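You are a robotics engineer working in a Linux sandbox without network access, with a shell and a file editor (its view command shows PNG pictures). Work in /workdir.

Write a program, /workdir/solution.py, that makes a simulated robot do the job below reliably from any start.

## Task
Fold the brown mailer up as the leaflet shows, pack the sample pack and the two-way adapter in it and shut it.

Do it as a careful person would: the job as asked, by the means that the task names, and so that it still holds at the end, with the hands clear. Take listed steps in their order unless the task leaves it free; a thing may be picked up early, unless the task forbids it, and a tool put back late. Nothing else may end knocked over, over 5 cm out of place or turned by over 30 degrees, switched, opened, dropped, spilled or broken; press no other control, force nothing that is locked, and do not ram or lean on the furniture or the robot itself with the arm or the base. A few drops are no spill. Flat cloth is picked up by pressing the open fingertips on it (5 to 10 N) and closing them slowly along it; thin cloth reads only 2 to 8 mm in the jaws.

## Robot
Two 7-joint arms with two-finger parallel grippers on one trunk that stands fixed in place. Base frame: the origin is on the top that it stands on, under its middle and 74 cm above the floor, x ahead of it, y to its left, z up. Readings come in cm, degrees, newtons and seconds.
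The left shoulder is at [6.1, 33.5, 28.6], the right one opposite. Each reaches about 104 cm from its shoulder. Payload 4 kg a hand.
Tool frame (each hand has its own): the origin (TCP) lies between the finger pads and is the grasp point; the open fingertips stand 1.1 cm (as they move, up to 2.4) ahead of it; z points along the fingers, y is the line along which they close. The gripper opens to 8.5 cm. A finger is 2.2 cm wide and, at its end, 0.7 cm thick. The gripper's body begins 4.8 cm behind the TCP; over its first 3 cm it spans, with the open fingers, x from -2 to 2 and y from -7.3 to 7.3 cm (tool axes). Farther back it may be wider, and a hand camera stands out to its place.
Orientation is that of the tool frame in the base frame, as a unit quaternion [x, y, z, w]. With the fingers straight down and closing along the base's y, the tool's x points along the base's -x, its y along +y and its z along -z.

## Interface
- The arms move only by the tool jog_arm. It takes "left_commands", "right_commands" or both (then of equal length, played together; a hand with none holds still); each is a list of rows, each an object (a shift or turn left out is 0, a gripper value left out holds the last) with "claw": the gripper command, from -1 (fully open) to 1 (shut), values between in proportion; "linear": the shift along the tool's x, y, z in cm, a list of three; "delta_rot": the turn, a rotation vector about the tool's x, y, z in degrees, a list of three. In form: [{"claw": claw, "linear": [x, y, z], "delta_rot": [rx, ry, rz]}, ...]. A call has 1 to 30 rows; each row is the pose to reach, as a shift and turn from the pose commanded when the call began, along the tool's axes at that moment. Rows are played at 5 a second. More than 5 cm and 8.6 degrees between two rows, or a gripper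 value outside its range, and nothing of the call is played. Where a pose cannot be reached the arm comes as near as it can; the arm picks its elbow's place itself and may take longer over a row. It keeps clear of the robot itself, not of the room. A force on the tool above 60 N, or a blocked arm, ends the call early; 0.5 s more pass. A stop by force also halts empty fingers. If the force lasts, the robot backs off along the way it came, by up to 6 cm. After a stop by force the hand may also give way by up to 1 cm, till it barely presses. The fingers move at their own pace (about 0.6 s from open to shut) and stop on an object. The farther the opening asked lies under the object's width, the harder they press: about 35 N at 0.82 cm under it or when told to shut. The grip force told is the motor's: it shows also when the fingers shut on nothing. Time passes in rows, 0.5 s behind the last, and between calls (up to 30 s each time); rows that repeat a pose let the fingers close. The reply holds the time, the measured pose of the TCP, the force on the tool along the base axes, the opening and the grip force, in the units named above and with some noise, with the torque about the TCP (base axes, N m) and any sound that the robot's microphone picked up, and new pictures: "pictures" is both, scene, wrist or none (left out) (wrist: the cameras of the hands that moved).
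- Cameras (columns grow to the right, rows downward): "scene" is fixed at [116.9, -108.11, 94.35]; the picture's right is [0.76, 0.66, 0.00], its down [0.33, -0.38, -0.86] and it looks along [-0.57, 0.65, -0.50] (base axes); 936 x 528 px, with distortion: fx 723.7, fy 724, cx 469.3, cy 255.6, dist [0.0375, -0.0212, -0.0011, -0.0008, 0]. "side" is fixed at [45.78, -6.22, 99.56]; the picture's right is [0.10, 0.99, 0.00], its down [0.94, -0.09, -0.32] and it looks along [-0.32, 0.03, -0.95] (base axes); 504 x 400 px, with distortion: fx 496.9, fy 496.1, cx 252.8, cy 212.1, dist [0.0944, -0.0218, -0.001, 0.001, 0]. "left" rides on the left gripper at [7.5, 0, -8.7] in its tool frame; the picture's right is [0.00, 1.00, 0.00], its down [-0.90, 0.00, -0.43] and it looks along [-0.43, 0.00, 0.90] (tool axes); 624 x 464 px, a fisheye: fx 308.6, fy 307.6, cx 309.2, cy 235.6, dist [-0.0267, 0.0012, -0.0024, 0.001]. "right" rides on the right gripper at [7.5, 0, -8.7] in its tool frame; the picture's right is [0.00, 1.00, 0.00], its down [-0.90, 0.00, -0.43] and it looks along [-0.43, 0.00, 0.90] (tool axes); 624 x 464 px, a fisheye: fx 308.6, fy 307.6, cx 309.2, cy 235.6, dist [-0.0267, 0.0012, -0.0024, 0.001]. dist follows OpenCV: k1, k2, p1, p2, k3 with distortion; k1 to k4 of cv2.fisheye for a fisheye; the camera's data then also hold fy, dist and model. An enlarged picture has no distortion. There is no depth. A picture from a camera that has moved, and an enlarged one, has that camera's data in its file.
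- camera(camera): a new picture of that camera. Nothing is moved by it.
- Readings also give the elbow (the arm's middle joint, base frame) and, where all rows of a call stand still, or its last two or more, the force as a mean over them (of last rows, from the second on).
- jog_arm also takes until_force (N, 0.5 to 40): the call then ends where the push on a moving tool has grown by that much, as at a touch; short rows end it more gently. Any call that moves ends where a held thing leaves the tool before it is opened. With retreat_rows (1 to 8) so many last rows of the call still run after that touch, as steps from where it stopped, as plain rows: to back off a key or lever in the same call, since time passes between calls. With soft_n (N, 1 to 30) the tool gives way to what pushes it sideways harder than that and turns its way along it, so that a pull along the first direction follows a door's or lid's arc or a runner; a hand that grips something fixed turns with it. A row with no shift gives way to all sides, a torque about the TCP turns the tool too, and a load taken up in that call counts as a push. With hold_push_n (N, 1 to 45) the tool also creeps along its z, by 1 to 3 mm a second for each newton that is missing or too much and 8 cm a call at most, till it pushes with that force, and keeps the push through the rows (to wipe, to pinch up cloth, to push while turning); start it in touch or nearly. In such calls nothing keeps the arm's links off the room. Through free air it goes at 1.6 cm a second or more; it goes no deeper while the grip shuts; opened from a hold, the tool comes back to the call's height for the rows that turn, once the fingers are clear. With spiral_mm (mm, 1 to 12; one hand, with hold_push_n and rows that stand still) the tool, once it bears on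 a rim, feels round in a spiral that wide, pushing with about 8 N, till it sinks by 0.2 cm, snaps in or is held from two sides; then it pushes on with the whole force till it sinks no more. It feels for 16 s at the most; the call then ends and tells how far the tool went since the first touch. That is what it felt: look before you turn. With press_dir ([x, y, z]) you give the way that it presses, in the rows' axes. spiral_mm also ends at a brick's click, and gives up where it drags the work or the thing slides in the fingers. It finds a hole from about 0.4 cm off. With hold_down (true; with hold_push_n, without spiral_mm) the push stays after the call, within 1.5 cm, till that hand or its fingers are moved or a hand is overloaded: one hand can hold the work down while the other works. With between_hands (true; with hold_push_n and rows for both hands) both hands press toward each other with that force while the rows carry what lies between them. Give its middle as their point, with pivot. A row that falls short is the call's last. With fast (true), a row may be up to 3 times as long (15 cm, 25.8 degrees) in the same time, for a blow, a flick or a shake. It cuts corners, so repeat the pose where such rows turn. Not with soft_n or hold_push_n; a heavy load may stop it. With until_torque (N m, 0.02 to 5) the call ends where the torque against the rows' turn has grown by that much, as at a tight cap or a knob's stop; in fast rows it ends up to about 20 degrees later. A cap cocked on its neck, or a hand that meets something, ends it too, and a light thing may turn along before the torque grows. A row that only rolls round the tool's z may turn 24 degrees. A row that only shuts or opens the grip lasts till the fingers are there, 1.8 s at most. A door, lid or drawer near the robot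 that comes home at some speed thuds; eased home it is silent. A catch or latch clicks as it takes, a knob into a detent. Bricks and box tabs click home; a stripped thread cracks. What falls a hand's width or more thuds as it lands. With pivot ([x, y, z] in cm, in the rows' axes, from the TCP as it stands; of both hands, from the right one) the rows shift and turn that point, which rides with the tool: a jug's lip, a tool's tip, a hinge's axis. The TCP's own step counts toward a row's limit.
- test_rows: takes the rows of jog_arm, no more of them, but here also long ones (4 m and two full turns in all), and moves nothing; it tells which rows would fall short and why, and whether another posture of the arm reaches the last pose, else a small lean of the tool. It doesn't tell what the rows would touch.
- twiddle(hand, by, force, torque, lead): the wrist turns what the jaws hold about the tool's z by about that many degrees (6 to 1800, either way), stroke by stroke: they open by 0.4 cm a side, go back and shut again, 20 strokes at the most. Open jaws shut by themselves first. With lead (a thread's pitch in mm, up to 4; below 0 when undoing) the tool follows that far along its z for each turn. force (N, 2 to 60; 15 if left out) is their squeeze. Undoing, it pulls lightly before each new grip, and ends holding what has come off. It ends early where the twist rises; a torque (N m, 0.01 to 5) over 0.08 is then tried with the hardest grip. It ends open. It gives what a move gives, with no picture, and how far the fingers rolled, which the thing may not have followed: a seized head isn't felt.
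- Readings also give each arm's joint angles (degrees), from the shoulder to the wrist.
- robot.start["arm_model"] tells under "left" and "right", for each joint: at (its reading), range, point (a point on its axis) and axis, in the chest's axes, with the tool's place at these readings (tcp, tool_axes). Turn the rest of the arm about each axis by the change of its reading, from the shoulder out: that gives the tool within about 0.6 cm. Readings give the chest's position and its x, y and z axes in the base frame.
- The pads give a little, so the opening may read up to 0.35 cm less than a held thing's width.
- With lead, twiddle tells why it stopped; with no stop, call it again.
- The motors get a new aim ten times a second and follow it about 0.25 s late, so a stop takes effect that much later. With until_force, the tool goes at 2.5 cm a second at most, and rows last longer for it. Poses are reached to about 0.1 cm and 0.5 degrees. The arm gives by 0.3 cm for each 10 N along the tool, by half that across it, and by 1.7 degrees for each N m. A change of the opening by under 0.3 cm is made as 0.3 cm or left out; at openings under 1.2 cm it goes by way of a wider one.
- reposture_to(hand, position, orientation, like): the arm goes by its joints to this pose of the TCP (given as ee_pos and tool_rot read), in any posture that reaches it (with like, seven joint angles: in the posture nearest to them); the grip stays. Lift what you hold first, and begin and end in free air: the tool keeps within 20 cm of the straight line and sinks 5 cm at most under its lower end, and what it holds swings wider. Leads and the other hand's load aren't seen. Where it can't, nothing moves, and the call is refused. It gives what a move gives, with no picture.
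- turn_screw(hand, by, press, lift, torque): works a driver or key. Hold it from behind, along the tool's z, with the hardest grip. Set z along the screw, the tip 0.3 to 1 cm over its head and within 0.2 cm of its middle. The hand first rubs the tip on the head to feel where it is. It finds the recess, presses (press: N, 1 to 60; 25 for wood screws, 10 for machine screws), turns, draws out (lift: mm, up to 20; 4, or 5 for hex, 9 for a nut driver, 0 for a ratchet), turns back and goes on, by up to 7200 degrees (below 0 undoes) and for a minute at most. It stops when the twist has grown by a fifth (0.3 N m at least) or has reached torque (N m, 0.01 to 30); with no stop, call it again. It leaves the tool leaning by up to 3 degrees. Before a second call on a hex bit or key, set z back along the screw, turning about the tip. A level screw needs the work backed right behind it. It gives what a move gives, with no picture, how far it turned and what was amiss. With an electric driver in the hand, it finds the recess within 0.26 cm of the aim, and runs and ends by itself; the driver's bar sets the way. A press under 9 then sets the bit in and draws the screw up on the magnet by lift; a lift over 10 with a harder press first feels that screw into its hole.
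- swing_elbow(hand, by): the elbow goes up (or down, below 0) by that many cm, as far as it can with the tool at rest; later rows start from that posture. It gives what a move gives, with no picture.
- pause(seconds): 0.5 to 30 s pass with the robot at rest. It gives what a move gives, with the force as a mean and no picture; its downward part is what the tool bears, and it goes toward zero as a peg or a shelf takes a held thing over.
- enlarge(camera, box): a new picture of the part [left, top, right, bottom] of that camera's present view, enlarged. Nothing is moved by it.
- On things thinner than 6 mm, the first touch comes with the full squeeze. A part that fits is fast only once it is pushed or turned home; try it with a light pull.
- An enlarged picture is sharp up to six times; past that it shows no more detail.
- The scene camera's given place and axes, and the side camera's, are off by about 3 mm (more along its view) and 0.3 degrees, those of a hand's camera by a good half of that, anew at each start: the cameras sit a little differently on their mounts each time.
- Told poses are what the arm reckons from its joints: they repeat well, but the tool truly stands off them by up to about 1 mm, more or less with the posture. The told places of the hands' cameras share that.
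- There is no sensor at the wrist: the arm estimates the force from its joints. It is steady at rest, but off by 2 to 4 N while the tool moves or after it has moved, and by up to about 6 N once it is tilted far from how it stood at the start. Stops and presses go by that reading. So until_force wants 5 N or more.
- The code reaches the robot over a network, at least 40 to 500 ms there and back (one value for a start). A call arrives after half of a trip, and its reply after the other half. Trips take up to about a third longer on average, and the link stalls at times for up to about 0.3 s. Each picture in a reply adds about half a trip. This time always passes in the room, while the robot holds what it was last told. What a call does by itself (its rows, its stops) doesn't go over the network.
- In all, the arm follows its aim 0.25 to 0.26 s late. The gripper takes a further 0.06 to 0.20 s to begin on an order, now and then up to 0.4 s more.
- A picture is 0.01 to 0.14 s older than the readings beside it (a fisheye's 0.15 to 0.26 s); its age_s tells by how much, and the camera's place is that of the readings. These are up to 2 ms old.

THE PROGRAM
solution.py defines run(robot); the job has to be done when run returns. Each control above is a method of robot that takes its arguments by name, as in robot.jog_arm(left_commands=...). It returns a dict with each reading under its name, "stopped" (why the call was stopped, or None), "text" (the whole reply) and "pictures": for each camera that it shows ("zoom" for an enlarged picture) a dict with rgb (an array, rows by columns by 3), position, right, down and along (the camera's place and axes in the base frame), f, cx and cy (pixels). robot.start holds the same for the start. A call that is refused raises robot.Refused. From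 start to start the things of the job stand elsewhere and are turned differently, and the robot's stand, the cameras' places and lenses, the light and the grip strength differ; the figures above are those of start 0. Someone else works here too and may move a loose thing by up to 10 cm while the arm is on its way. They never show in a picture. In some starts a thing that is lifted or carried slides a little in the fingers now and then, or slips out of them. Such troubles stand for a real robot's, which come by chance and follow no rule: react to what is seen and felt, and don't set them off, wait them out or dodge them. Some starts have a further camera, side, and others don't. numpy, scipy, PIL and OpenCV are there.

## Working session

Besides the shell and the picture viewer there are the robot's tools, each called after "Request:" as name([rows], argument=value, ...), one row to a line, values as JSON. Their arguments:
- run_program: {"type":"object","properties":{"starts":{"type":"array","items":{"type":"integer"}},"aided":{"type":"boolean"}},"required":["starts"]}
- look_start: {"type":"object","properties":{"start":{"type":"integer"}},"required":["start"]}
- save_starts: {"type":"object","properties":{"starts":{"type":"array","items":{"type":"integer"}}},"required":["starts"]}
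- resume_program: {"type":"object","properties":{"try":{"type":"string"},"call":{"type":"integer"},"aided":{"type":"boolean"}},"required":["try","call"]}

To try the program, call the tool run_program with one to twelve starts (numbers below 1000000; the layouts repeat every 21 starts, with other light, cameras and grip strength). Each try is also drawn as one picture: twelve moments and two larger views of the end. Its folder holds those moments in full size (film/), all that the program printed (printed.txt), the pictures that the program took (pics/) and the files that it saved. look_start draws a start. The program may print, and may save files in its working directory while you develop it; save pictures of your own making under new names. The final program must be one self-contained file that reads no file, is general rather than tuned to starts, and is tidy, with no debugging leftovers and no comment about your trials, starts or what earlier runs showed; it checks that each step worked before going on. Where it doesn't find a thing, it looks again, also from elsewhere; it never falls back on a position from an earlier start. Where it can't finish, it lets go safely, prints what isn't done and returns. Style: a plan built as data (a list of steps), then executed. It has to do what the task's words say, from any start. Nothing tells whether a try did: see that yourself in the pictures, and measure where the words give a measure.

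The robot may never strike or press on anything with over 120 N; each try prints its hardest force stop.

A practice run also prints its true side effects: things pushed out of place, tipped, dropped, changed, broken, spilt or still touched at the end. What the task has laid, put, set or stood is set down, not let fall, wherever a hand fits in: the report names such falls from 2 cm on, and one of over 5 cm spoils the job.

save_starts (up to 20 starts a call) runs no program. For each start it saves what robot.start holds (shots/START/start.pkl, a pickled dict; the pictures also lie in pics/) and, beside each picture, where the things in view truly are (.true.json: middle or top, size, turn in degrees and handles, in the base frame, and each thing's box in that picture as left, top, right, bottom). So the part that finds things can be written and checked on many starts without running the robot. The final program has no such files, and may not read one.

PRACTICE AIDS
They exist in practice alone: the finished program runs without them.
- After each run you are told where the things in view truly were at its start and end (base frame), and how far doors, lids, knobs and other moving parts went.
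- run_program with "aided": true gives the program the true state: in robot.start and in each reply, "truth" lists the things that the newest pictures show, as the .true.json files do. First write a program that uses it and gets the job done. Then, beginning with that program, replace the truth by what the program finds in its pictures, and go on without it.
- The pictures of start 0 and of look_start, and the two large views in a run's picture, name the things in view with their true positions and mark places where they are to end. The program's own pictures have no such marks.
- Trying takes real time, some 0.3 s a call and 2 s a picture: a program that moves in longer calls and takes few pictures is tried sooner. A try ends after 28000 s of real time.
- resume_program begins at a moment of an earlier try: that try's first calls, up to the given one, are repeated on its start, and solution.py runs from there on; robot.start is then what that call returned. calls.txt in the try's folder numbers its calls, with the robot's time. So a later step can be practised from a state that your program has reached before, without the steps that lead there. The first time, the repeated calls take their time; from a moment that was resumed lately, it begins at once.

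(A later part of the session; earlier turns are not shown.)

Request:
run_program(starts=[219,220,221,226,212,224,227,214], aided=true)

```text
start 219: the program ran to its end; ended at 1082 s after 716 calls; force stops 0; side effects: none; picture: runs/056_start219/film.png
truly, at the start (base frame, cm): brown mailer middle [26.1, -1.2, 0.2], turned 113.0 degrees; sample pack middle [17.8, -30.6, 1.0], turned 97.0 degrees; brown mailer inside top [25.7, -1.4, 0.3], turned 113.0 degrees; two-way adapter middle [20.4, 25.7, 1.0], turned -62.0 degrees; brown mailer left inner wall middle [33.6, -19.1, 0.2], turned to 0.0 degrees (shut 90.0, open 0.0); brown mailer front wall middle [34.4, 2.3, 0.2], turned to 0.0 degrees (shut 90.0, open 0.0); brown mailer right front ear middle [29.8, 13.0, 0.2], turned to -0.0 degrees (shut 90.0, open 0.0); brown mailer left front ear middle [38.8, -8.5, 0.2], turned to -0.0 degrees (shut 90.0, open 0.0); brown mailer left wall top middle [32.3, -16.0, 0.2], turned to 0.0 degrees (shut 90.0, open 0.0); brown mailer left outer wall middle [31.0, -12.7, 0.2], turned to -0.0 degrees (shut 90.0, open 0.0); brown mailer right outer wall middle [21.3, 10.3, 0.2], turned to -0.0 degrees (shut 90.0, open 0.0); brown mailer right wall top middle [19.9, 13.5, 0.2], turned to 0.0 degrees (shut 90.0, open 0.0); brown mailer right inner wall middle [18.6, 16.7, 0.2], turned to 0.0 degrees (shut 90.0, open 0.0); brown mailer left back ear middle [22.4, -15.4, 0.2], turned to 0.0 degrees (shut 90.0, open 0.0); brown mailer back wall middle [17.8, -4.7, 0.2], turned to -0.0 degrees (shut 90.0, open 0.0); brown mailer right back ear middle [13.4, 6.0, 0.2], turned to 0.0 degrees (shut 90.0, open 0.0)
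truly, at the end (base frame, cm): brown mailer middle [26.3, 6.2, 0.2], turned 76.0 degrees; sample pack middle [26.1, 2.6, 1.3], turned 163.0 degrees; brown mailer inside top [25.9, 6.3, 0.3], turned 76.0 degrees; two-way adapter middle [26.4, 34.0, 1.0], turned 180.0 degrees; brown mailer right lid wing middle [26.4, 17.0, 11.1], turned to -0.7 degrees (shut 90.0, open 0.0); brown mailer left lid wing middle [21.3, -3.4, 11.1], turned to -1.0 degrees (shut 90.0, open 0.0); brown mailer right wall top middle [28.4, 15.0, 6.4], turned to 93.8 degrees (shut 90.0, open 0.0); brown mailer left wall top middle [24.1, -2.5, 6.4], turned to 93.2 degrees (shut 90.0, open 0.0); brown mailer left front ear middle [27.3, -3.3, 3.2], turned to 89.5 degrees (shut 90.0, open 0.0); brown mailer tuck flap middle [28.9, 5.6, 17.8], turned to -0.5 degrees (shut 90.0, open 0.0); brown mailer right outer wall middle [28.5, 15.3, 3.3], turned to 89.6 degrees (shut 90.0, open 0.0); brown mailer right inner wall middle [28.3, 14.6, 3.3], turned to 85.5 degrees (shut 90.0, open 0.0); brown mailer right back ear middle [25.2, 15.8, 3.2], turned to 89.5 degrees (shut 90.0, open 0.0); brown mailer right front ear middle [31.6, 14.2, 3.2], turned to 89.5 degrees (shut 90.0, open 0.0); brown mailer left outer wall middle [24.0, -2.9, 3.3], turned to 89.6 degrees (shut 90.0, open 0.0); brown mailer left inner wall middle [24.2, -2.2, 3.3], turned to 86.1 degrees (shut 90.0, open 0.0)
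truly, parts that move: brown mailer left inner wall turns from 90 (shut) to 0 (open) degrees: 0 at the start, 0 to 112.4 on the way, 86.1 at the end; brown mailer front wall turns from 90 (shut) to 0 (open) degrees: 0 at the start, 0 to 151.9 on the way, 89.9 at the end; brown mailer right front ear turns from 90 (shut) to 0 (open) degrees: -0 at the start, -47.6 to 145.5 on the way, 89.5 at the end; brown mailer left front ear turns from 90 (shut) to 0 (open) degrees: -0 at the start, -47.6 to 152.2 on the way, 89.5 at the end; brown mailer left wall top turns from 90 (shut) to 0 (open) degrees: 0 at the start, 0 to 98.2 on the way, 93.2 at the end; brown mailer left outer wall turns from 90 (shut) to 0 (open) degrees: -0 at the start, -0 to 90.4 on the way, 89.6 at the end; brown mailer right outer wall turns from 90 (shut) to 0 (open) degrees: -0 at the start, -0 to 90.4 on the way, 89.6 at the end; brown mailer right wall top turns from 90 (shut) to 0 (open) degrees: 0 at the start, 0 to 98.4 on the way, 93.8 at the end
Trouble with 'pack the sample pack': the sample pack could not be packed from where it lay.
Trouble with 'pack the sample pack': the sample pack has moved.
Trouble with 'pack the sample pack': something is in the way.
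Trouble with 'pack the sample pack': the sample pack is not in sight.
Trouble with 'pack the adapter': the adapter could not be packed from where it lay.
Trouble with 'pack the adapter': the adapter could not be packed from where it lay.
Trouble with 'pack the adapter': the adapter could not be packed from where it lay.
Trouble with 'pack the adapter': the adapter could not be packed from where it lay.
Trouble with 'pack the adapter': the adapter could not be packed from where it lay.
Trouble with 'pack the adapter': the adapter could not be packed from where it lay.

start 220: the program ran to its end; ended at 715 s after 472 calls; force stops 0; side effects: none; picture: runs/056_start220/film.png
truly, at the start (base frame, cm): brown mailer middle [20.3, 2.2, 0.2], turned 79.0 degrees; sample pack middle [23.6, -37.1, 1.0], turned -173.0 degrees; brown mailer inside top [19.9, 2.2, 0.3], turned 79.0 degrees; two-way adapter middle [21.4, 38.8, 1.0], turned -174.0 degrees; brown mailer right front ear middle [31.2, 11.9, 0.2], turned to -0.0 degrees (shut 90.0, open 0.0); brown mailer left front ear middle [26.9, -10.9, 0.2], turned to -0.0 degrees (shut 90.0, open 0.0); brown mailer right inner wall middle [23.8, 21.2, 0.2], turned to 0.0 degrees (shut 90.0, open 0.0); brown mailer right wall top middle [23.2, 17.9, 0.2], turned to 0.0 degrees (shut 90.0, open 0.0); brown mailer front wall middle [29.1, 0.5, 0.2], turned to 0.0 degrees (shut 90.0, open 0.0); brown mailer right outer wall middle [22.6, 14.5, 0.2], turned to -0.0 degrees (shut 90.0, open 0.0); brown mailer left inner wall middle [16.7, -16.9, 0.2], turned to 0.0 degrees (shut 90.0, open 0.0); brown mailer left wall top middle [17.3, -13.5, 0.2], turned to 0.0 degrees (shut 90.0, open 0.0);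 brown mailer left outer wall middle [18.0, -10.1, 0.2], turned to -0.0 degrees (shut 90.0, open 0.0)
truly, at the end (base frame, cm): brown mailer middle [29.0, -0.1, 0.2], turned 91.0 degrees; sample pack middle [29.3, -3.1, 1.3], turned -177.0 degrees; brown mailer inside top [28.6, -0.1, 0.3], turned 91.0 degrees; two-way adapter middle [28.3, 3.7, 1.3], turned 180.0 degrees; brown mailer left wall top middle [29.3, -9.1, 6.4], turned to 93.8 degrees (shut 90.0, open 0.0); brown mailer right wall top middle [28.8, 9.0, 6.4], turned to 93.2 degrees (shut 90.0, open 0.0); brown mailer left outer wall middle [29.3, -9.4, 3.3], turned to 89.6 degrees (shut 90.0, open 0.0); brown mailer left lid wing middle [29.1, -8.3, 4.0], turned to 87.9 degrees (shut 90.0, open 0.0); brown mailer right outer wall middle [28.8, 9.3, 3.3], turned to 89.6 degrees (shut 90.0, open 0.0); brown mailer right lid wing middle [28.7, 8.2, 4.0], turned to 89.0 degrees (shut 90.0, open 0.0); brown mailer right front ear middle [32.1, 9.0, 3.2], turned to 89.5 degrees (shut 90.0, open 0.0); brown mailer left front ear middle [32.5, -9.0, 3.2], turned to 89.5 degrees (shut 90.0, open 0.0); brown mailer left inner wall middle [29.3, -8.7, 3.3], turned to 86.6 degrees (shut 90.0, open 0.0); brown mailer right inner wall middle [28.8, 8.6, 3.3], turned to 86.2 degrees (shut 90.0, open 0.0); brown mailer left back ear middle [26.0, -9.1, 3.2], turned to 89.5 degrees (shut 90.0, open 0.0); brown mailer right back ear middle [25.5, 8.9, 3.2], turned to 89.5 degrees (shut 90.0, open 0.0)
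truly, parts that move: brown mailer right front ear turns from 90 (shut) to 0 (open) degrees: -0 at the start, -42.8 to 145.8 on the way, 89.5 at the end; brown mailer left front ear turns from 90 (shut) to 0 (open) degrees: -0 at the start, -42.8 to 146.8 on the way, 89.5 at the end; brown mailer right inner wall turns from 90 (shut) to 0 (open) degrees: 0 at the start, 0 to 110.5 on the way, 86.2 at the end; brown mailer right wall top turns from 90 (shut) to 0 (open) degrees: 0 at the start, 0 to 98.5 on the way, 93.2 at the end; brown mailer front wall turns from 90 (shut) to 0 (open) degrees: 0 at the start, 0 to 150.7 on the way, 89.7 at the end; brown mailer right outer wall turns from 90 (shut) to 0 (open) degrees: -0 at the start, -0 to 90.4 on the way, 89.6 at the end; brown mailer left inner wall turns from 90 (shut) to 0 (open) degrees: 0 at the start, 0 to 110.7 on the way, 86.6 at the end; brown mailer left wall top turns from 90 (shut) to 0 (open) degrees: 0 at the start, 0 to 98.2 on the way, 93.8 at the end

start 221: the program ran to its end; ended at 612 s after 472 calls; force stops 0; side effects: none; picture: runs/056_start221/film.png
truly, at the start (base frame, cm): brown mailer middle [19.4, 7.9, 0.2], turned 85.0 degrees; sample pack middle [19.5, -40.5, 1.0], turned 122.0 degrees; brown mailer inside top [19.0, 7.9, 0.3], turned 85.0 degrees; two-way adapter middle [22.9, 39.0, 1.0], turned 111.0 degrees; brown mailer left front ear middle [27.3, -4.4, 0.2], turned to -0.0 degrees (shut 90.0, open 0.0); brown mailer front wall middle [28.4, 7.1, 0.2], turned to 0.0 degrees (shut 90.0, open 0.0); brown mailer left outer wall middle [18.3, -4.6, 0.2], turned to -0.0 degrees (shut 90.0, open 0.0); brown mailer left wall top middle [18.0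, -8.0, 0.2], turned to 0.0 degrees (shut 90.0, open 0.0); brown mailer left inner wall middle [17.7, -11.4, 0.2], turned to 0.0 degrees (shut 90.0, open 0.0); brown mailer right front ear middle [29.2, 18.7, 0.2], turned to -0.0 degrees (shut 90.0, open 0.0); brown mailer right inner wall middle [21.0, 27.2, 0.2], turned to 0.0 degrees (shut 90.0, open 0.0); brown mailer right wall top middle [20.7, 23.8, 0.2], turned to 0.0 degrees (shut 90.0, open 0.0); brown mailer left back ear middle [9.5, -2.9, 0.2], turned to 0.0 degrees (shut 90.0, open 0.0)
truly, at the end (base frame, cm): brown mailer middle [29.0, -0.2, 0.2], turned 90.0 degrees; sample pack middle [29.5, -3.4, 1.3], turned -178.0 degrees; brown mailer inside top [28.6, -0.2, 0.3], turned 90.0 degrees; two-way adapter middle [28.5, 3.3, 1.3], turned 178.0 degrees; brown mailer left wall top middle [29.0, -9.2, 6.4], turned to 93.8 degrees (shut 90.0, open 0.0); brown mailer right wall top middle [29.0, 8.8, 6.4], turned to 93.3 degrees (shut 90.0, open 0.0); brown mailer left lid wing middle [28.9, -8.5, 4.1], turned to 88.1 degrees (shut 90.0, open 0.0); brown mailer left outer wall middle [29.0, -9.5, 3.3], turned to 89.6 degrees (shut 90.0, open 0.0); brown mailer right lid wing middle [28.8, 8.1, 4.1], turned to 89.0 degrees (shut 90.0, open 0.0); brown mailer right outer wall middle [29.0, 9.2, 3.3], turned to 89.6 degrees (shut 90.0, open 0.0); brown mailer left front ear middle [32.3, -9.2, 3.2], turned to 89.5 degrees (shut 90.0, open 0.0); brown mailer right front ear middle [32.2, 8.8, 3.2], turned to 89.5 degrees (shut 90.0, open 0.0); brown mailer left inner wall middle [29.0, -8.9, 3.3], turned to 86.3 degrees (shut 90.0, open 0.0); brown mailer right inner wall middle [29.0, 8.4, 3.3], turned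 to 86.1 degrees (shut 90.0, open 0.0); brown mailer left back ear middle [25.7, -9.2, 3.2], turned to 89.5 degrees (shut 90.0, open 0.0); brown mailer right back ear middle [25.7, 8.8, 3.2], turned to 89.5 degrees (shut 90.0, open 0.0)
truly, parts that move: brown mailer left front ear turns from 90 (shut) to 0 (open) degrees: -0 at the start, -47.8 to 150.6 on the way, 89.5 at the end; brown mailer front wall turns from 90 (shut) to 0 (open) degrees: 0 at the start, 0 to 152 on the way, 89.8 at the end; brown mailer left outer wall turns from 90 (shut) to 0 (open) degrees: -0 at the start, -0 to 90.4 on the way, 89.6 at the end; brown mailer left wall top turns from 90 (shut) to 0 (open) degrees: 0 at the start, 0 to 98.1 on the way, 93.8 at the end; brown mailer left inner wall turns from 90 (shut) to 0 (open) degrees: 0 at the start, 0 to 106.2 on the way, 86.3 at the end; brown mailer right front ear turns from 90 (shut) to 0 (open) degrees: -0 at the start, -47.8 to 147.7 on the way, 89.5 at the end; brown mailer right inner wall turns from 90 (shut) to 0 (open) degrees: 0 at the start, 0 to 111 on the way, 86.1 at the end; brown mailer right wall top turns from 90 (shut) to 0 (open) degrees: 0 at the start, 0 to 99.5 on the way, 93.3 at the end

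start 226: the program ran to its end; ended at 667 s after 507 calls; force stops 0; side effects: none; picture: runs/056_start226/film.png
truly, at the start (base frame, cm): brown mailer middle [17.5, -1.7, 0.2], turned 128.0 degrees; sample pack middle [18.4, -30.3, 1.0], turned 105.0 degrees; brown mailer inside top [17.2, -1.9, 0.3], turned 128.0 degrees; two-way adapter middle [24.1, 29.3, 1.0], turned -161.0 degrees; brown mailer front wall middle [24.6, 3.9, 0.2], turned to 0.0 degrees (shut 90.0, open 0.0); brown mailer left front ear middle [31.7, -5.3, 0.2], turned to -0.0 degrees (shut 90.0, open 0.0); brown mailer right front ear middle [17.3, 12.9, 0.2], turned to -0.0 degrees (shut 90.0, open 0.0); brown mailer left inner wall middle [29.6, -16.9, 0.2], turned to 0.0 degrees (shut 90.0, open 0.0); brown mailer left wall top middle [27.5, -14.2, 0.2], turned to 0.0 degrees (shut 90.0, open 0.0); brown mailer left outer wall middle [25.3, -11.5, 0.2], turned to -0.0 degrees (shut 90.0, open 0.0); brown mailer right outer wall middle [9.7, 8.1, 0.2], turned to -0.0 degrees (shut 90.0, open 0.0); brown mailer right wall top middle [7.6, 10.8, 0.2], turned to 0.0 degrees (shut 90.0, open 0.0); brown mailer left back ear middle [17.8, -16.3, 0.2], turned to 0.0 degrees (shut 90.0, open 0.0)
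truly, at the end (base frame, cm): brown mailer middle [28.7, 1.9, 0.2], turned 86.0 degrees; sample pack middle [28.9, -1.3, 1.3], turned 177.0 degrees; brown mailer inside top [28.3, 1.9, 0.3], turned 86.0 degrees; two-way adapter middle [28.9, 5.5, 1.3], turned 175.0 degrees; brown mailer right wall top middle [29.3, 10.9, 6.4], turned to 92.9 degrees (shut 90.0, open 0.0); brown mailer left wall top middle [28.1, -7.1, 6.4], turned to 93.7 degrees (shut 90.0, open 0.0); brown mailer right lid wing middle [29.1, 10.1, 4.1], turned to 89.0 degrees (shut 90.0, open 0.0); brown mailer right outer wall middle [29.3, 11.2, 3.3], turned to 89.6 degrees (shut 90.0, open 0.0); brown mailer left lid wing middle [28.0, -6.4, 4.1], turned to 87.9 degrees (shut 90.0, open 0.0); brown mailer left outer wall middle [28.1, -7.4, 3.3], turned to 89.6 degrees (shut 90.0, open 0.0); brown mailer left front ear middle [31.4, -7.3, 3.2], turned to 89.5 degrees (shut 90.0, open 0.0); brown mailer right inner wall middle [29.3, 10.5, 3.3], turned to 86.4 degrees (shut 90.0, open 0.0); brown mailer left inner wall middle [28.1, -6.8, 3.3], turned to 86.7 degrees (shut 90.0, open 0.0); brown mailer right front ear middle [32.6, 10.7, 3.2], turned to 89.5 degrees (shut 90.0, open 0.0); brown mailer right back ear middle [26.0, 11.1, 3.2], turned to 89.5 degrees (shut 90.0, open 0.0); brown mailer left back ear middle [24.8, -6.9, 3.2], turned to 89.5 degrees (shut 90.0, open 0.0)
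truly, parts that move: brown mailer front wall turns from 90 (shut) to 0 (open) degrees: 0 at the start, 0 to 155.5 on the way, 89.9 at the end; brown mailer left front ear turns from 90 (shut) to 0 (open) degrees: -0 at the start, -59.9 to 148.3 on the way, 89.5 at the end; brown mailer right front ear turns from 90 (shut) to 0 (open) degrees: -0 at the start, -59.9 to 148.1 on the way, 89.5 at the end; brown mailer left inner wall turns from 90 (shut) to 0 (open) degrees: 0 at the start, 0 to 110.4 on the way, 86.7 at the end; brown mailer left wall top turns from 90 (shut) to 0 (open) degrees: 0 at the start, 0 to 98.3 on the way, 93.7 at the end; brown mailer left outer wall turns from 90 (shut) to 0 (open) degrees: -0 at the start, -0 to 90.5 on the way, 89.6 at the end; brown mailer right outer wall turns from 90 (shut) to 0 (open) degrees: -0 at the start, -0 to 90.5 on the way, 89.6 at the end; brown mailer right wall top turns from 90 (shut) to 0 (open) degrees: 0 at the start, 0 to 99.1 on the way, 92.9 at the end
Trouble with 'pack the sample pack': the sample pack could not be packed from where it lay.

start 212: the program ran to its end; ended at 822 s after 471 calls; force stops 0; side effects: none; picture: runs/056_start212/film.png
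truly, at the start (base frame, cm): brown mailer middle [24.1, 10.6, 0.2], turned 93.0 degrees; sample pack middle [25.6, -25.4, 1.0], turned 106.0 degrees; brown mailer inside top [23.7, 10.6, 0.3], turned 93.0 degrees; two-way adapter middle [27.3, 41.7, 1.0], turned 15.0 degrees; brown mailer left front ear middle [33.7, -0.4, 0.2], turned to -0.0 degrees (shut 90.0, open 0.0); brown mailer front wall middle [33.1, 11.2, 0.2], turned to 0.0 degrees (shut 90.0, open 0.0); brown mailer left outer wall middle [24.9, -1.8, 0.2], turned to -0.0 degrees (shut 90.0, open 0.0); brown mailer left wall top middle [25.1, -5.3, 0.2], turned to 0.0 degrees (shut 90.0, open 0.0); brown mailer left inner wall middle [25.3, -8.7, 0.2], turned to 0.0 degrees (shut 90.0, open 0.0); brown mailer right front ear middle [32.3, 22.8, 0.2], turned to -0.0 degrees (shut 90.0, open 0.0); brown mailer right inner wall middle [23.0, 30.0, 0.2], turned to 0.0 degrees (shut 90.0, open 0.0); brown mailer left back ear middle [15.9, -1.5, 0.2], turned to 0.0 degrees (shut 90.0, open 0.0); brown mailer back wall middle [15.1, 10.1, 0.2], turned to -0.0 degrees (shut 90.0, open 0.0); brown mailer right wall top middle [23.2, 26.6, 0.2], turned to 0.0 degrees (shut 90.0, open 0.0); brown mailer right outer wall middle [23.4, 23.1, 0.2], turned to -0.0 degrees (shut 90.0, open 0.0); brown mailer right back ear middle [14.5, 21.7, 0.2], turned to 0.0 degrees (shut 90.0, open 0.0)
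truly, at the end (base frame, cm): brown mailer middle [29.2, -0.1, 0.2], turned 89.0 degrees; sample pack middle [29.2, -3.3, 1.3], turned -178.0 degrees; brown mailer inside top [28.8, -0.1, 0.3], turned 89.0 degrees; two-way adapter middle [29.8, 3.5, 1.3], turned 0.0 degrees; brown mailer right wall top middle [29.3, 8.9, 6.4], turned to 93.5 degrees (shut 90.0, open 0.0); brown mailer left wall top middle [29.1, -9.1, 6.4], turned to 93.9 degrees (shut 90.0, open 0.0); brown mailer right outer wall middle [29.3, 9.2, 3.3], turned to 89.6 degrees (shut 90.0, open 0.0); brown mailer right lid wing middle [29.1, 8.1, 4.0], turned to 89.0 degrees (shut 90.0, open 0.0); brown mailer left outer wall middle [29.1, -9.5, 3.3], turned to 89.6 degrees (shut 90.0, open 0.0); brown mailer left lid wing middle [28.9, -8.4, 4.0], turned to 88.1 degrees (shut 90.0, open 0.0); brown mailer right front ear middle [32.6, 8.9, 3.2], turned to 89.5 degrees (shut 90.0, open 0.0); brown mailer left front ear middle [32.4, -9.2, 3.2], turned to 89.5 degrees (shut 90.0, open 0.0); brown mailer right inner wall middle [29.3, 8.5, 3.3], turned to 85.8 degrees (shut 90.0, open 0.0); brown mailer left inner wall middle [29.1, -8.8, 3.3], turned to 86.4 degrees (shut 90.0, open 0.0); brown mailer right back ear middle [26.0, 8.9, 3.2], turned to 89.5 degrees (shut 90.0, open 0.0); brown mailer left back ear middle [25.8, -9.1, 3.2], turned to 89.5 degrees (shut 90.0, open 0.0)
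truly, parts that move: brown mailer left front ear turns from 90 (shut) to 0 (open) degrees: -0 at the start, -47.6 to 146.6 on the way, 89.5 at the end; brown mailer front wall turns from 90 (shut) to 0 (open) degrees: 0 at the start, 0 to 151.9 on the way, 89.7 at the end; brown mailer left outer wall turns from 90 (shut) to 0 (open) degrees: -0 at the start, -0 to 90.5 on the way, 89.6 at the end; brown mailer left wall top turns from 90 (shut) to 0 (open) degrees: 0 at the start, 0 to 98.3 on the way, 93.9 at the end; brown mailer left inner wall turns from 90 (shut) to 0 (open) degrees: 0 at the start, 0 to 111.2 on the way, 86.4 at the end; brown mailer right front ear turns from 90 (shut) to 0 (open) degrees: -0 at the start, -47.6 to 155.4 on the way, 89.5 at the end; brown mailer right inner wall turns from 90 (shut) to 0 (open) degrees: 0 at the start, 0 to 106.1 on the way, 85.8 at the end; brown mailer left back ear turns from 90 (shut) to 0 (open) degrees: 0 at the start, 0 to 146.2 on the way, 89.5 at the end

start 224: the program ran to its end; ended at 737 s after 420 calls; force stops 0; side effects: none; picture: runs/056_start224/film.png
truly, at the start (base frame, cm): brown mailer middle [20.8, -4.5, 0.2], turned 120.0 degrees; sample pack middle [28.3, -33.3, 1.0], turned -31.0 degrees; brown mailer inside top [20.4, -4.7, 0.3], turned 120.0 degrees; two-way adapter middle [6.8, 22.9, 1.0], turned -138.0 degrees; brown mailer front wall middle [28.6, 0.0, 0.2], turned to 0.0 degrees (shut 90.0, open 0.0); brown mailer left inner wall middle [30.3, -21.3, 0.2], turned to 0.0 degrees (shut 90.0, open 0.0); brown mailer right front ear middle [22.8, 10.0, 0.2], turned to -0.0 degrees (shut 90.0, open 0.0); brown mailer left front ear middle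 [34.3, -10.2, 0.2], turned to -0.0 degrees (shut 90.0, open 0.0); brown mailer left wall top middle [28.6, -18.4, 0.2], turned to 0.0 degrees (shut 90.0, open 0.0); brown mailer left outer wall middle [26.9, -15.3, 0.2], turned to -0.0 degrees (shut 90.0, open 0.0); brown mailer right outer wall middle [14.6, 6.4, 0.2], turned to -0.0 degrees (shut 90.0, open 0.0); brown mailer left back ear middle [18.7, -19.0, 0.2], turned to 0.0 degrees (shut 90.0, open 0.0); brown mailer right wall top middle [12.9, 9.4, 0.2], turned to 0.0 degrees (shut 90.0, open 0.0); brown mailer right inner wall middle [11.2, 12.4, 0.2], turned to 0.0 degrees (shut 90.0, open 0.0); brown mailer back wall middle [12.9, -8.9, 0.2], turned to -0.0 degrees (shut 90.0, open 0.0)
truly, at the end (base frame, cm): brown mailer middle [35.7, 0.1, 0.2], turned 91.0 degrees; sample pack middle [28.3, -33.3, 1.0], turned -31.0 degrees; brown mailer inside top [35.3, 0.1, 0.3], turned 91.0 degrees; two-way adapter middle [29.0, 33.5, 1.0], turned -139.0 degrees; brown mailer left inner wall middle [35.9, -13.8, 4.9], turned to 69.9 degrees (shut 90.0, open 0.0); brown mailer left wall top middle [35.9, -15.5, 2.1], turned to 42.6 degrees (shut 90.0, open 0.0); brown mailer right front ear middle [39.0, 9.4, 3.3], turned to 83.3 degrees (shut 90.0, open 0.0); brown mailer left front ear middle [39.2, -9.1, 3.3], turned to 83.8 degrees (shut 90.0, open 0.0); brown mailer right inner wall middle [35.4, 19.5, 0.2], turned to -0.1 degrees (shut 90.0, open 0.0); brown mailer left outer wall middle [35.8, -12.3, 1.0], turned to 15.4 degrees (shut 90.0, open 0.0); brown mailer right wall top middle [35.4, 16.1, 0.2], turned to -0.0 degrees (shut 90.0, open 0.0); brown mailer left back ear middle [29.5, -9.2, 4.1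], turned to 84.8 degrees (shut 90.0, open 0.0); brown mailer right back ear middle [29.2, 9.2, 4.1], turned to 84.8 degrees (shut 90.0, open 0.0); brown mailer right outer wall middle [35.5, 12.6, 0.2], turned to 0.4 degrees (shut 90.0, open 0.0); brown mailer left lid wing middle [20.8, -10.7, 8.1], turned to 2.2 degrees (shut 90.0, open 0.0); brown mailer right lid wing middle [20.4, 10.4, 8.0], turned to 0.0 degrees (shut 90.0, open 0.0)
truly, parts that move: brown mailer front wall turns from 90 (shut) to 0 (open) degrees: 0 at the start, 0 to 150.6 on the way, 86.9 at the end; brown mailer left inner wall turns from 90 (shut) to 0 (open) degrees: 0 at the start, 0 to 119.1 on the way, 69.9 at the end; brown mailer right front ear turns from 90 (shut) to 0 (open) degrees: -0 at the start, -42.4 to 147 on the way, 83.3 at the end; brown mailer left front ear turns from 90 (shut) to 0 (open) degrees: -0 at the start, -42.4 to 145.7 on the way, 83.8 at the end; brown mailer left wall top turns from 90 (shut) to 0 (open) degrees: 0 at the start, 0 to 78.6 on the way, 42.6 at the end; brown mailer left outer wall turns from 90 (shut) to 0 (open) degrees: -0 at the start, -0 to 90.4 on the way, 15.4 at the end; brown mailer right outer wall turns from 90 (shut) to 0 (open) degrees: -0 at the start, -0 to 6.1 on the way, 0.4 at the end; brown mailer left back ear turns from 90 (shut) to 0 (open) degrees: 0 at the start, 0 to 146.5 on the way, 84.8 at the end
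Trouble with 'fold the first back ear in': the back ear does not stand.
Trouble with 'roll the first side wall in': the side wall has sprung open.
Trouble with 'roll the first side wall in': the side wall has sprung open.
Trouble with 'roll the first side wall in': the side wall has sprung open.
Trouble with 'roll the first side wall in': the side flap is not between the fingers.

start 227: the program ran to its end; ended at 481 s after 411 calls; force stops 0; side effects: none; picture: runs/056_start227/film.png
truly, at the start (base frame, cm): brown mailer middle [18.4, -5.1, 0.2], turned 123.0 degrees; sample pack middle [26.8, -31.6, 1.0], turned -20.0 degrees; brown mailer inside top [18.0, -5.4, 0.3], turned 123.0 degrees; two-way adapter middle [26.2, 23.5, 1.0], turned -91.0 degrees; brown mailer left front ear middle [32.1, -10.1, 0.2], turned to -0.0 degrees (shut 90.0, open 0.0); brown mailer front wall middle [26.0, -0.3, 0.2], turned to 0.0 degrees (shut 90.0, open 0.0); brown mailer left inner wall middle [28.8, -21.5, 0.2], turned to 0.0 degrees (shut 90.0, open 0.0); brown mailer left wall top middle [27.0, -18.6, 0.2], turned to 0.0 degrees (shut 90.0, open 0.0); brown mailer right front ear middle [19.6, 9.4, 0.2], turned to -0.0 degrees (shut 90.0, open 0.0); brown mailer left outer wall middle [25.1, -15.7, 0.2], turned to -0.0 degrees (shut 90.0, open 0.0); brown mailer left back ear middle [17.1, -19.7, 0.2], turned to 0.0 degrees (shut 90.0, open 0.0); brown mailer right outer wall middle [11.6, 5.4, 0.2], turned to -0.0 degrees (shut 90.0, open 0.0)
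truly, at the end (base frame, cm): brown mailer middle [35.5, -1.8, 0.2], turned 90.0 degrees; sample pack middle [32.0, -37.9, 1.0], turned 0.0 degrees; brown mailer inside top [35.1, -1.8, 0.3], turned 90.0 degrees; two-way adapter middle [26.2, 23.5, 1.0], turned -91.0 degrees; brown mailer left inner wall middle [35.6, -12.3, 6.9], turned to 68.9 degrees (shut 90.0, open 0.0); brown mailer left wall top middle [35.6, -15.1, 5.4], turned to 36.9 degrees (shut 90.0, open 0.0); brown mailer left outer wall middle [35.6, -13.1, 2.6], turned to 50.5 degrees (shut 90.0, open 0.0); brown mailer right front ear middle [39.1, 7.4, 3.4], turned to 85.0 degrees (shut 90.0, open 0.0); brown mailer left front ear middle [39.2, -11.0, 3.4], turned to 84.8 degrees (shut 90.0, open 0.0); brown mailer right inner wall middle [35.5, 17.6, 0.2], turned to -0.0 degrees (shut 90.0, open 0.0); brown mailer right wall top middle [35.5, 14.2, 0.2], turned to -0.0 degrees (shut 90.0, open 0.0); brown mailer left back ear middle [29.3, -11.0, 4.1], turned to 85.6 degrees (shut 90.0, open 0.0); brown mailer right back ear middle [29.3, 7.4, 4.1], turned to 84.5 degrees (shut 90.0, open 0.0); brown mailer right outer wall middle [35.5, 10.7, 0.2], turned to 0.4 degrees (shut 90.0, open 0.0); brown mailer left lid wing middle [20.9, -12.4, 8.5], turned to -1.4 degrees (shut 90.0, open 0.0); brown mailer right lid wing middle [20.9, 8.7, 8.6], turned to 0.1 degrees (shut 90.0, open 0.0)
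truly, parts that move: brown mailer left front ear turns from 90 (shut) to 0 (open) degrees: -0 at the start, -33.9 to 146.9 on the way, 84.8 at the end; brown mailer front wall turns from 90 (shut) to 0 (open) degrees: 0 at the start, 0 to 148.5 on the way, 83.7 at the end; brown mailer left inner wall turns from 90 (shut) to 0 (open) degrees: 0 at the start, 0 to 121.2 on the way, 68.9 at the end; brown mailer left wall top turns from 90 (shut) to 0 (open) degrees: 0 at the start, 0 to 71.6 on the way, 36.9 at the end; brown mailer right front ear turns from 90 (shut) to 0 (open) degrees: -0 at the start, -33.9 to 146.3 on the way, 85 at the end; brown mailer left outer wall turns from 90 (shut) to 0 (open) degrees: -0 at the start, -0 to 90.4 on the way, 50.5 at the end; brown mailer left back ear turns from 90 (shut) to 0 (open) degrees: 0 at the start, 0 to 146.9 on the way, 85.6 at the end; brown mailer right outer wall turns from 90 (shut) to 0 (open) degrees: -0 at the start, -0 to 6.2 on the way, 0.4 at the end
Trouble with 'roll the first side wall in': the side wall has sprung open.
Trouble with 'roll the first side wall in': the side wall has sprung open.
Trouble with 'roll the first side wall in': the side wall has sprung open.
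Trouble with 'roll the first side wall in': the side wall has sprung open.

start 214: the program ran to its end; ended at 655 s after 498 calls; force stops 0; side effects: none; picture: runs/056_start214/film.png
truly, at the start (base frame, cm): brown mailer middle [30.2, 6.9, 0.2], turned 79.0 degrees; sample pack middle [3.9, -17.0, 1.0], turned -143.0 degrees; brown mailer inside top [29.8, 7.0, 0.3], turned 79.0 degrees; two-way adapter middle [26.9, 44.1, 1.0], turned -84.0 degrees; brown mailer left front ear middle [36.7, -6.2, 0.2], turned to -0.0 degrees (shut 90.0, open 0.0); brown mailer front wall middle [39.0, 5.2, 0.2], turned to 0.0 degrees (shut 90.0, open 0.0); brown mailer left outer wall middle [27.8, -5.4, 0.2], turned to -0.0 degrees (shut 90.0, open 0.0); brown mailer left wall top middle [27.2, -8.8, 0.2], turned to 0.0 degrees (shut 90.0, open 0.0); brown mailer left inner wall middle [26.5, -12.2, 0.2], turned to 0.0 degrees (shut 90.0, open 0.0); brown mailer right front ear middle [41.1, 16.6, 0.2], turned to -0.0 degrees (shut 90.0, open 0.0); brown mailer left back ear middle [19.2, -2.9, 0.2], turned to 0.0 degrees (shut 90.0, open 0.0); brown mailer right inner wall middle [33.8, 26.0, 0.2], turned to 0.0 degrees (shut 90.0, open 0.0); brown mailer back wall middle [21.2, 8.6, 0.2], turned to -0.0 degrees (shut 90.0, open 0.0); brown mailer right outer wall middle [32.5, 19.2, 0.2], turned to -0.0 degrees (shut 90.0, open 0.0); brown mailer right wall top middle [33.1, 22.6, 0.2], turned to 0.0 degrees (shut 90.0, open 0.0); brown mailer right back ear middle [23.6, 20.0, 0.2], turned to 0.0 degrees (shut 90.0, open 0.0)
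truly, at the end (base frame, cm): brown mailer middle [28.8, -0.1, 0.2], turned 91.0 degrees; sample pack middle [29.0, -3.2, 1.3], turned -178.0 degrees; brown mailer inside top [28.4, -0.1, 0.3], turned 91.0 degrees; two-way adapter middle [28.5, 3.5, 1.3], turned -179.0 degrees; brown mailer left wall top middle [28.9, -9.1, 6.4], turned to 93.7 degrees (shut 90.0, open 0.0); brown mailer right wall top middle [28.6, 8.9, 6.4], turned to 93.1 degrees (shut 90.0, open 0.0); brown mailer left outer wall middle [28.9, -9.4, 3.3], turned to 89.6 degrees (shut 90.0, open 0.0); brown mailer left lid wing middle [28.7, -8.4, 4.0], turned to 87.9 degrees (shut 90.0, open 0.0); brown mailer right outer wall middle [28.6, 9.3, 3.3], turned to 89.6 degrees (shut 90.0, open 0.0); brown mailer right lid wing middle [28.5, 8.1, 4.0], turned to 89.0 degrees (shut 90.0, open 0.0); brown mailer left front ear middle [32.2, -9.1, 3.2], turned to 89.5 degrees (shut 90.0, open 0.0); brown mailer right front ear middle [31.9, 9.0, 3.2], turned to 89.5 degrees (shut 90.0, open 0.0); brown mailer left inner wall middle [28.9, -8.8, 3.3], turned to 86.6 degrees (shut 90.0, open 0.0); brown mailer right inner wall middle [28.6, 8.5, 3.3], turned to 86.3 degrees (shut 90.0, open 0.0); brown mailer left back ear middle [25.6, -9.2, 3.2], turned to 89.5 degrees (shut 90.0, open 0.0); brown mailer right back ear middle [25.3, 8.9, 3.2], turned to 89.5 degrees (shut 90.0, open 0.0)
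truly, parts that move: brown mailer left front ear turns from 90 (shut) to 0 (open) degrees: -0 at the start, -45.7 to 152 on the way, 89.5 at the end; brown mailer front wall turns from 90 (shut) to 0 (open) degrees: 0 at the start, 0 to 151.5 on the way, 89.5 at the end; brown mailer left outer wall turns from 90 (shut) to 0 (open) degrees: -0 at the start, -0 to 90.4 on the way, 89.6 at the end; brown mailer left wall top turns from 90 (shut) to 0 (open) degrees: 0 at the start, 0 to 98.4 on the way, 93.7 at the end; brown mailer left inner wall turns from 90 (shut) to 0 (open) degrees: 0 at the start, 0 to 111.6 on the way, 86.6 at the end; brown mailer right front ear turns from 90 (shut) to 0 (open) degrees: -0 at the start, -45.7 to 148.7 on the way, 89.5 at the end; brown mailer left back ear turns from 90 (shut) to 0 (open) degrees: 0 at the start, 0 to 145 on the way, 89.5 at the end; brown mailer right inner wall turns from 90 (shut) to 0 (open) degrees: 0 at the start, 0 to 108 on the way, 86.3 at the end
```

```bash
cd /workdir; python3 sm.py 56.227 s 5 5 | cut -c1-170 | tail -14; python3 sm.py 56.227 s 13 16 | cut -c1-170 | head -75
```

```text
L 13 #67 press_floor<hold_floor s0.88 err -0.05,0.05,-0.3 
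L 14 #72 press_floor<hold_floor s0.87 err 0.02,0.17,-0.5 
. #74 t75 catch_edge<lift_flap RF(0,0,7)w0.0 
. #76 t77 catch_edge<lift_flap RF(4,3,3)w0.0 
. #77 t78 catch_edge<lift_flap RF(7,4,4)w0.0 
. #78 t79 catch_edge<lift_flap RF(8,5,4)w0.0 
. #79 t80 catch_edge<lift_flap RF(9,6,3)w0.0 
. #80 t81 catch_edge<lift_flap RF(12,7,2)w0.0 
. #81 t85 lift_flap<raise_front RF(12,5,8)w0.0 fw=45
. #82 t87 lift_flap<raise_front fw=19
. #83 t90 crease_flap<raise_front RF(9,4,19)w0.0 fw=144 feL=-16 feR=-16
. #85 t97 crease_flap<raise_front fw=85
L 15 #89 s0.85 err 0.11,0.17,0.2 
A fw 87.1 true 84.7
== 13 set the front wall upright [[31, 38, -11], [38, 14, 19]] #190 t234
L 33 #193 hold_floor<true_front s0.88 err 0.02,0.07,-0.3
L 34 #196 s0.88 err 0.02,0.08,-0.2
A fw 79.2 true 78.2
. #198 t242 true_front fw=88
. #199 t243 true_front fw=85
L 35 #203 s0.90 err 0.00,0.03,-0.3
A fw 85.6 true 85.3
== 14 fold the back wall up [[31, 38, -11], [38, 13, 18]] #203 t246
L 36 #206 hold_floor<raise_back s0.91 err 0.03,0.06,-0.3
L 37 #209 s0.89 err 0.03,0.16,0.7
A bw 0.3 true 0.0
. #212 t255 pinch<take_back_ear beR=90
. #213 t258 swing_back_wall<raise_back RF(3,5,1)w0.3 bw=51
L 38 #216 s0.88 err -0.01,0.03,-0.2
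A bw 50.6 true 51.0
L 39 #221 s0.91 err -0.02,0.11,-0.0
A bw 50.8 true 50.6
. #224 t270 pinch<take_back_ear beL=90
. #225 t271 let_go<raise_back beR=85
L 40 #230 press_floor<raise_back s0.93 err -0.05,-0.04,-0.2 
L 41 #235 press_floor<raise_back s0.87 err -0.09,-0.20,-0.2
. #236 t280 swing_back_wall<raise_back bw=91
L 42 #239 s0.82 err -0.09,-0.19,-0.2
A bw 91.3 true 91.1
== 15 bring the mailer before the robot [[23, 56, -11], [6, 14, -19]] #241 t285
L 43 #244 centre_box s0.93 err -0.05,0.18,-0.2 
== 16 roll the first side wall in [[23, 56, -11], [6, 14, -19]] #244 t285
L 44 #250 side_state<roll_side s0.88 err -0.05,0.14,-0.0 
L 45 #253 s0.89 err -0.05,0.14,-0.1 
A feR 86.0 true 84.7
. #255 t294 raise_side<roll_side OL=6 b@[35.1,-1.9,1.2] 88/6
. #257 t296 raise_side<roll_side OL=1 OR=14 TR=8 IR=7 b@[35.1,-2.0,0.2] 88/0
. #259 t301 raise_side<roll_side feR=89 beR=89 WR=-4 OR=86
. #260 t305 bend_over<roll_side lid=-2 OR=90 TR=66 IR=14
. #262 t309 squeeze_side<roll_side WR=-1 TR=70 IR=34
. #263 t311 squeeze_side<roll_side IR=55
. #264 t313 squeeze_side<roll_side IR=74
. #265 t314 squeeze_side<roll_side IR=80
. #266 t315 squeeze_side<roll_side RF(1,-7,7)w1.8 TR=68 IR=105
. #267 t316 squeeze_side<roll_side RF(2,-7,6)w1.4 TR=66 IR=112
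. #268 t317 squeeze_side<roll_side RF(1,-6,6)w1.0 TR=64 IR=116
. #269 t318 squeeze_side<roll_side RF(-0,-2,7)w0.9 TR=62 IR=118
. #270 t319 squeeze_side<roll_side RF(-0,0,7)w0.9 
. #271 t320 squeeze_side<roll_side RF(0,-1,7)w0.9 
. #272 t322 seat_tabs<roll_side RF(-4,-4,32)w0.9 
. #273 t323 seat_tabs<roll_side RF(-5,-5,39)w0.9 
. #274 t324 seat_tabs<roll_side RF(-6,-6,46)w0.9 
. #275 t325 seat_tabs<roll_side RF(-5,-5,47)w0.9 
. #276 t326 seat_tabs<roll_side RF(-3,-7,48)w0.9 TR=63 IR=116
. #277 t327 seat_tabs<roll_side RF(3,-2,9)w0.9 
. #278 t329 seat_tabs<roll_side IR=112
. #279 t330 seat_tabs<roll_side TR=60 IR=106
. #280 t331 seat_tabs<roll_side feR=85 OR=52 TR=41 IR=70 b@[35.3,-1.9,0.2] 88/0
. #281 t332 seat_tabs<roll_side TR=42 IR=75
. #282 t334 press<seat_tabs feR=91 OR=55 TR=37 IR=82
. #283 t335 rise<seat_tabs feR=85 OR=52 IR=78
. #284 t338 clear<seat_tabs IR=70
L 46 #290 side_state<roll_side s0.87 err -0.14,0.04,0.7
!! Trouble with 'roll the first side wall in': the side wall has sprung open.
L 47 #297 side_state<roll_side s0.86 err -0.15,0.05,0.7
. #299 t349 gather_side<roll_side feR=89 OR=87 IR=72
. #300 t350 squeeze_side<roll_side TR=45 IR=85
. #301 t352 squeeze_side<roll_side TR=49 IR=97
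. #302 t353 squeeze_side<roll_side OR=90 TR=52 IR=101
. #303 t354 squeeze_side<roll_side TR=56 IR=114
. #304 t355 squeeze_side<roll_side RF(3,-4,4)w1.3 TR=58 IR=120
. #309 t361 seat_tabs<roll_side RF(-2,-4,27)w0.9 
. #310 t362 seat_tabs<roll_side RF(-4,-5,34)w0.9 TR=60
. #311 t363 seat_tabs<roll_side RF(-5,-6,41)w0.9 
. #312 t364 seat_tabs<roll_side RF(-5,-6,48)w0.9 
. #313 t365 seat_tabs<roll_side RF(-5,-7,50)w0.9 TR=62 IR=118
. #314 t366 seat_tabs<roll_side RF(1,-2,7)w0.9 
. #315 t368 seat_tabs<roll_side IR=114
. #316 t369 seat_tabs<roll_side TR=60 IR=107
```

```bash
cd /workdir && python3 sm.py 56.224 s 10 10 | cut -c1-150 | head -22;  python3 sm.py 56.224 s 16 16 | cut -c1-170 | head -48
```

```text
== 10 fold the first back ear in [[28, 14, 3], [24, 38, -18]] #138 t238
L 26 #141 hold_floor<fold_back_ear s0.93 err 0.01,-0.01,0.2 
. #143 t250 catch_edge<lift_flap LF(2,-3,4)w0.0 
. #145 t253 catch_edge<lift_flap LF(4,2,5)w0.0 
. #146 t254 catch_edge<lift_flap LF(4,4,5)w0.0 
. #147 t256 catch_edge<lift_flap LF(3,5,2)w0.0 
. #148 t257 catch_edge<lift_flap LF(4,7,2)w0.0 
. #149 t259 catch_edge<lift_flap LF(4,9,2)w0.0 
L 27 #158 s0.81 err 0.03,0.05,0.4
A beL -1.3 true -0.0
!! Trouble with 'fold the first back ear in': the back ear does not stand.
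L 28 #162 hold_floor<fold_back_ear s0.93 err 0.05,0.05,0.4
. #163 t290 lift_flap<stand_back_ear b@[35.1,0.1,0.2] 90/0
. #165 t294 catch_edge<lift_flap LF(4,5,7)w0.0 
. #166 t295 catch_edge<lift_flap LF(4,7,6)w0.0 
. #167 t297 catch_edge<lift_flap LF(4,8,6)w0.0 
. #168 t298 catch_edge<lift_flap LF(5,10,7)w0.0 
. #169 t302 lift_flap<stand_back_ear LF(3,10,9)w0.0 beL=46
. #170 t304 lift_flap<stand_back_ear beL=20
. #171 t308 crease_flap<stand_back_ear beL=146
. #173 t316 crease_flap<stand_back_ear beL=85
L 29 #177 s0.94 err -0.01,0.05,-0.4
== 16 roll the first side wall in [[16, 59, -17], [12, 15, -16]] #271 t478
L 47 #277 side_state<roll_side s0.95 err -0.02,-0.00,0.1 
L 48 #280 s0.95 err -0.03,-0.01,0.1 
A feR 86.0 true 83.7
. #282 t495 raise_side<roll_side LF(0,1,7)w0.3 OL=6 b@[35.4,0.1,1.1] 90/6
. #284 t499 raise_side<roll_side LF(-1,1,6)w0.3 OL=1 OR=14 TR=7 IR=6 b@[35.4,0.0,0.2] 90/1
. #286 t505 raise_side<roll_side feR=89 beR=89 OR=87 TR=5 IR=5
. #287 t509 bend_over<roll_side OR=90 TR=65 IR=13
. #288 t512 bend_over<roll_side WR=-2 TR=68 IR=11
. #289 t515 squeeze_side<roll_side TR=72 IR=34
. #290 t517 squeeze_side<roll_side TR=74 IR=54
. #291 t519 squeeze_side<roll_side OR=88 TR=78 IR=66
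. #292 t520 squeeze_side<roll_side IR=74
. #293 t522 squeeze_side<roll_side TR=74 IR=96
. #294 t523 squeeze_side<roll_side OR=90 TR=69 IR=108
. #295 t525 squeeze_side<roll_side TR=67 IR=113
. #296 t526 squeeze_side<roll_side TR=64 IR=116
. #297 t527 squeeze_side<roll_side RF(2,5,3)w1.0 
. #299 t531 seat_tabs<roll_side RF(-3,-2,25)w0.9 
. #300 t532 seat_tabs<roll_side RF(-3,-2,27)w0.9 TR=66 IR=114
. #301 t534 seat_tabs<roll_side RF(-2,-2,28)w0.9 
. #302 t535 seat_tabs<roll_side RF(2,1,6)w0.9 TR=68 IR=112
. #303 t537 seat_tabs<roll_side IR=108
. #304 t539 seat_tabs<roll_side TR=66 IR=101
. #305 t541 seat_tabs<roll_side feR=84 OR=52 TR=44 IR=68
. #306 t542 seat_tabs<roll_side IR=70
. #307 t545 press<seat_tabs feR=91 OR=55 TR=39 IR=80
. #308 t546 rise<seat_tabs feR=84 OR=53 IR=76
. #309 t550 clear<seat_tabs IR=68
L 49 #315 side_state<roll_side s0.92 err -0.07,0.02,-0.5
!! Trouble with 'roll the first side wall in': the side wall has sprung open.
L 50 #322 side_state<roll_side s0.93 err -0.08,0.03,-0.6
. #324 t569 gather_side<roll_side feR=89 OR=88 TR=41 b@[35.6,0.0,0.2] 91/0
. #325 t571 squeeze_side<roll_side OR=86 TR=50 IR=79
. #326 t573 squeeze_side<roll_side OR=88 TR=56 IR=90
. #327 t574 squeeze_side<roll_side IR=95
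. #328 t576 squeeze_side<roll_side OR=90 TR=60 IR=108
. #329 t577 squeeze_side<roll_side RF(-1,-4,4)w1.4 IR=115
. #330 t579 squeeze_side<roll_side TR=62 IR=118
. #332 t582 squeeze_side<roll_side TR=60
. #334 t585 seat_tabs<roll_side RF(-4,-4,25)w0.9 
. #335 t587 seat_tabs<roll_side RF(-4,-4,28)w0.9 TR=62
. #336 t588 seat_tabs<roll_side RF(-3,-6,29)w1.0 TR=64
. #337 t590 seat_tabs<roll_side IR=115
. #338 t592 seat_tabs<roll_side IR=110
. #339 t594 seat_tabs<roll_side IR=102
. #340 t596 seat_tabs<roll_side feR=84 OR=52 TR=44 IR=71
. #341 t597 seat_tabs<roll_side IR=72
```

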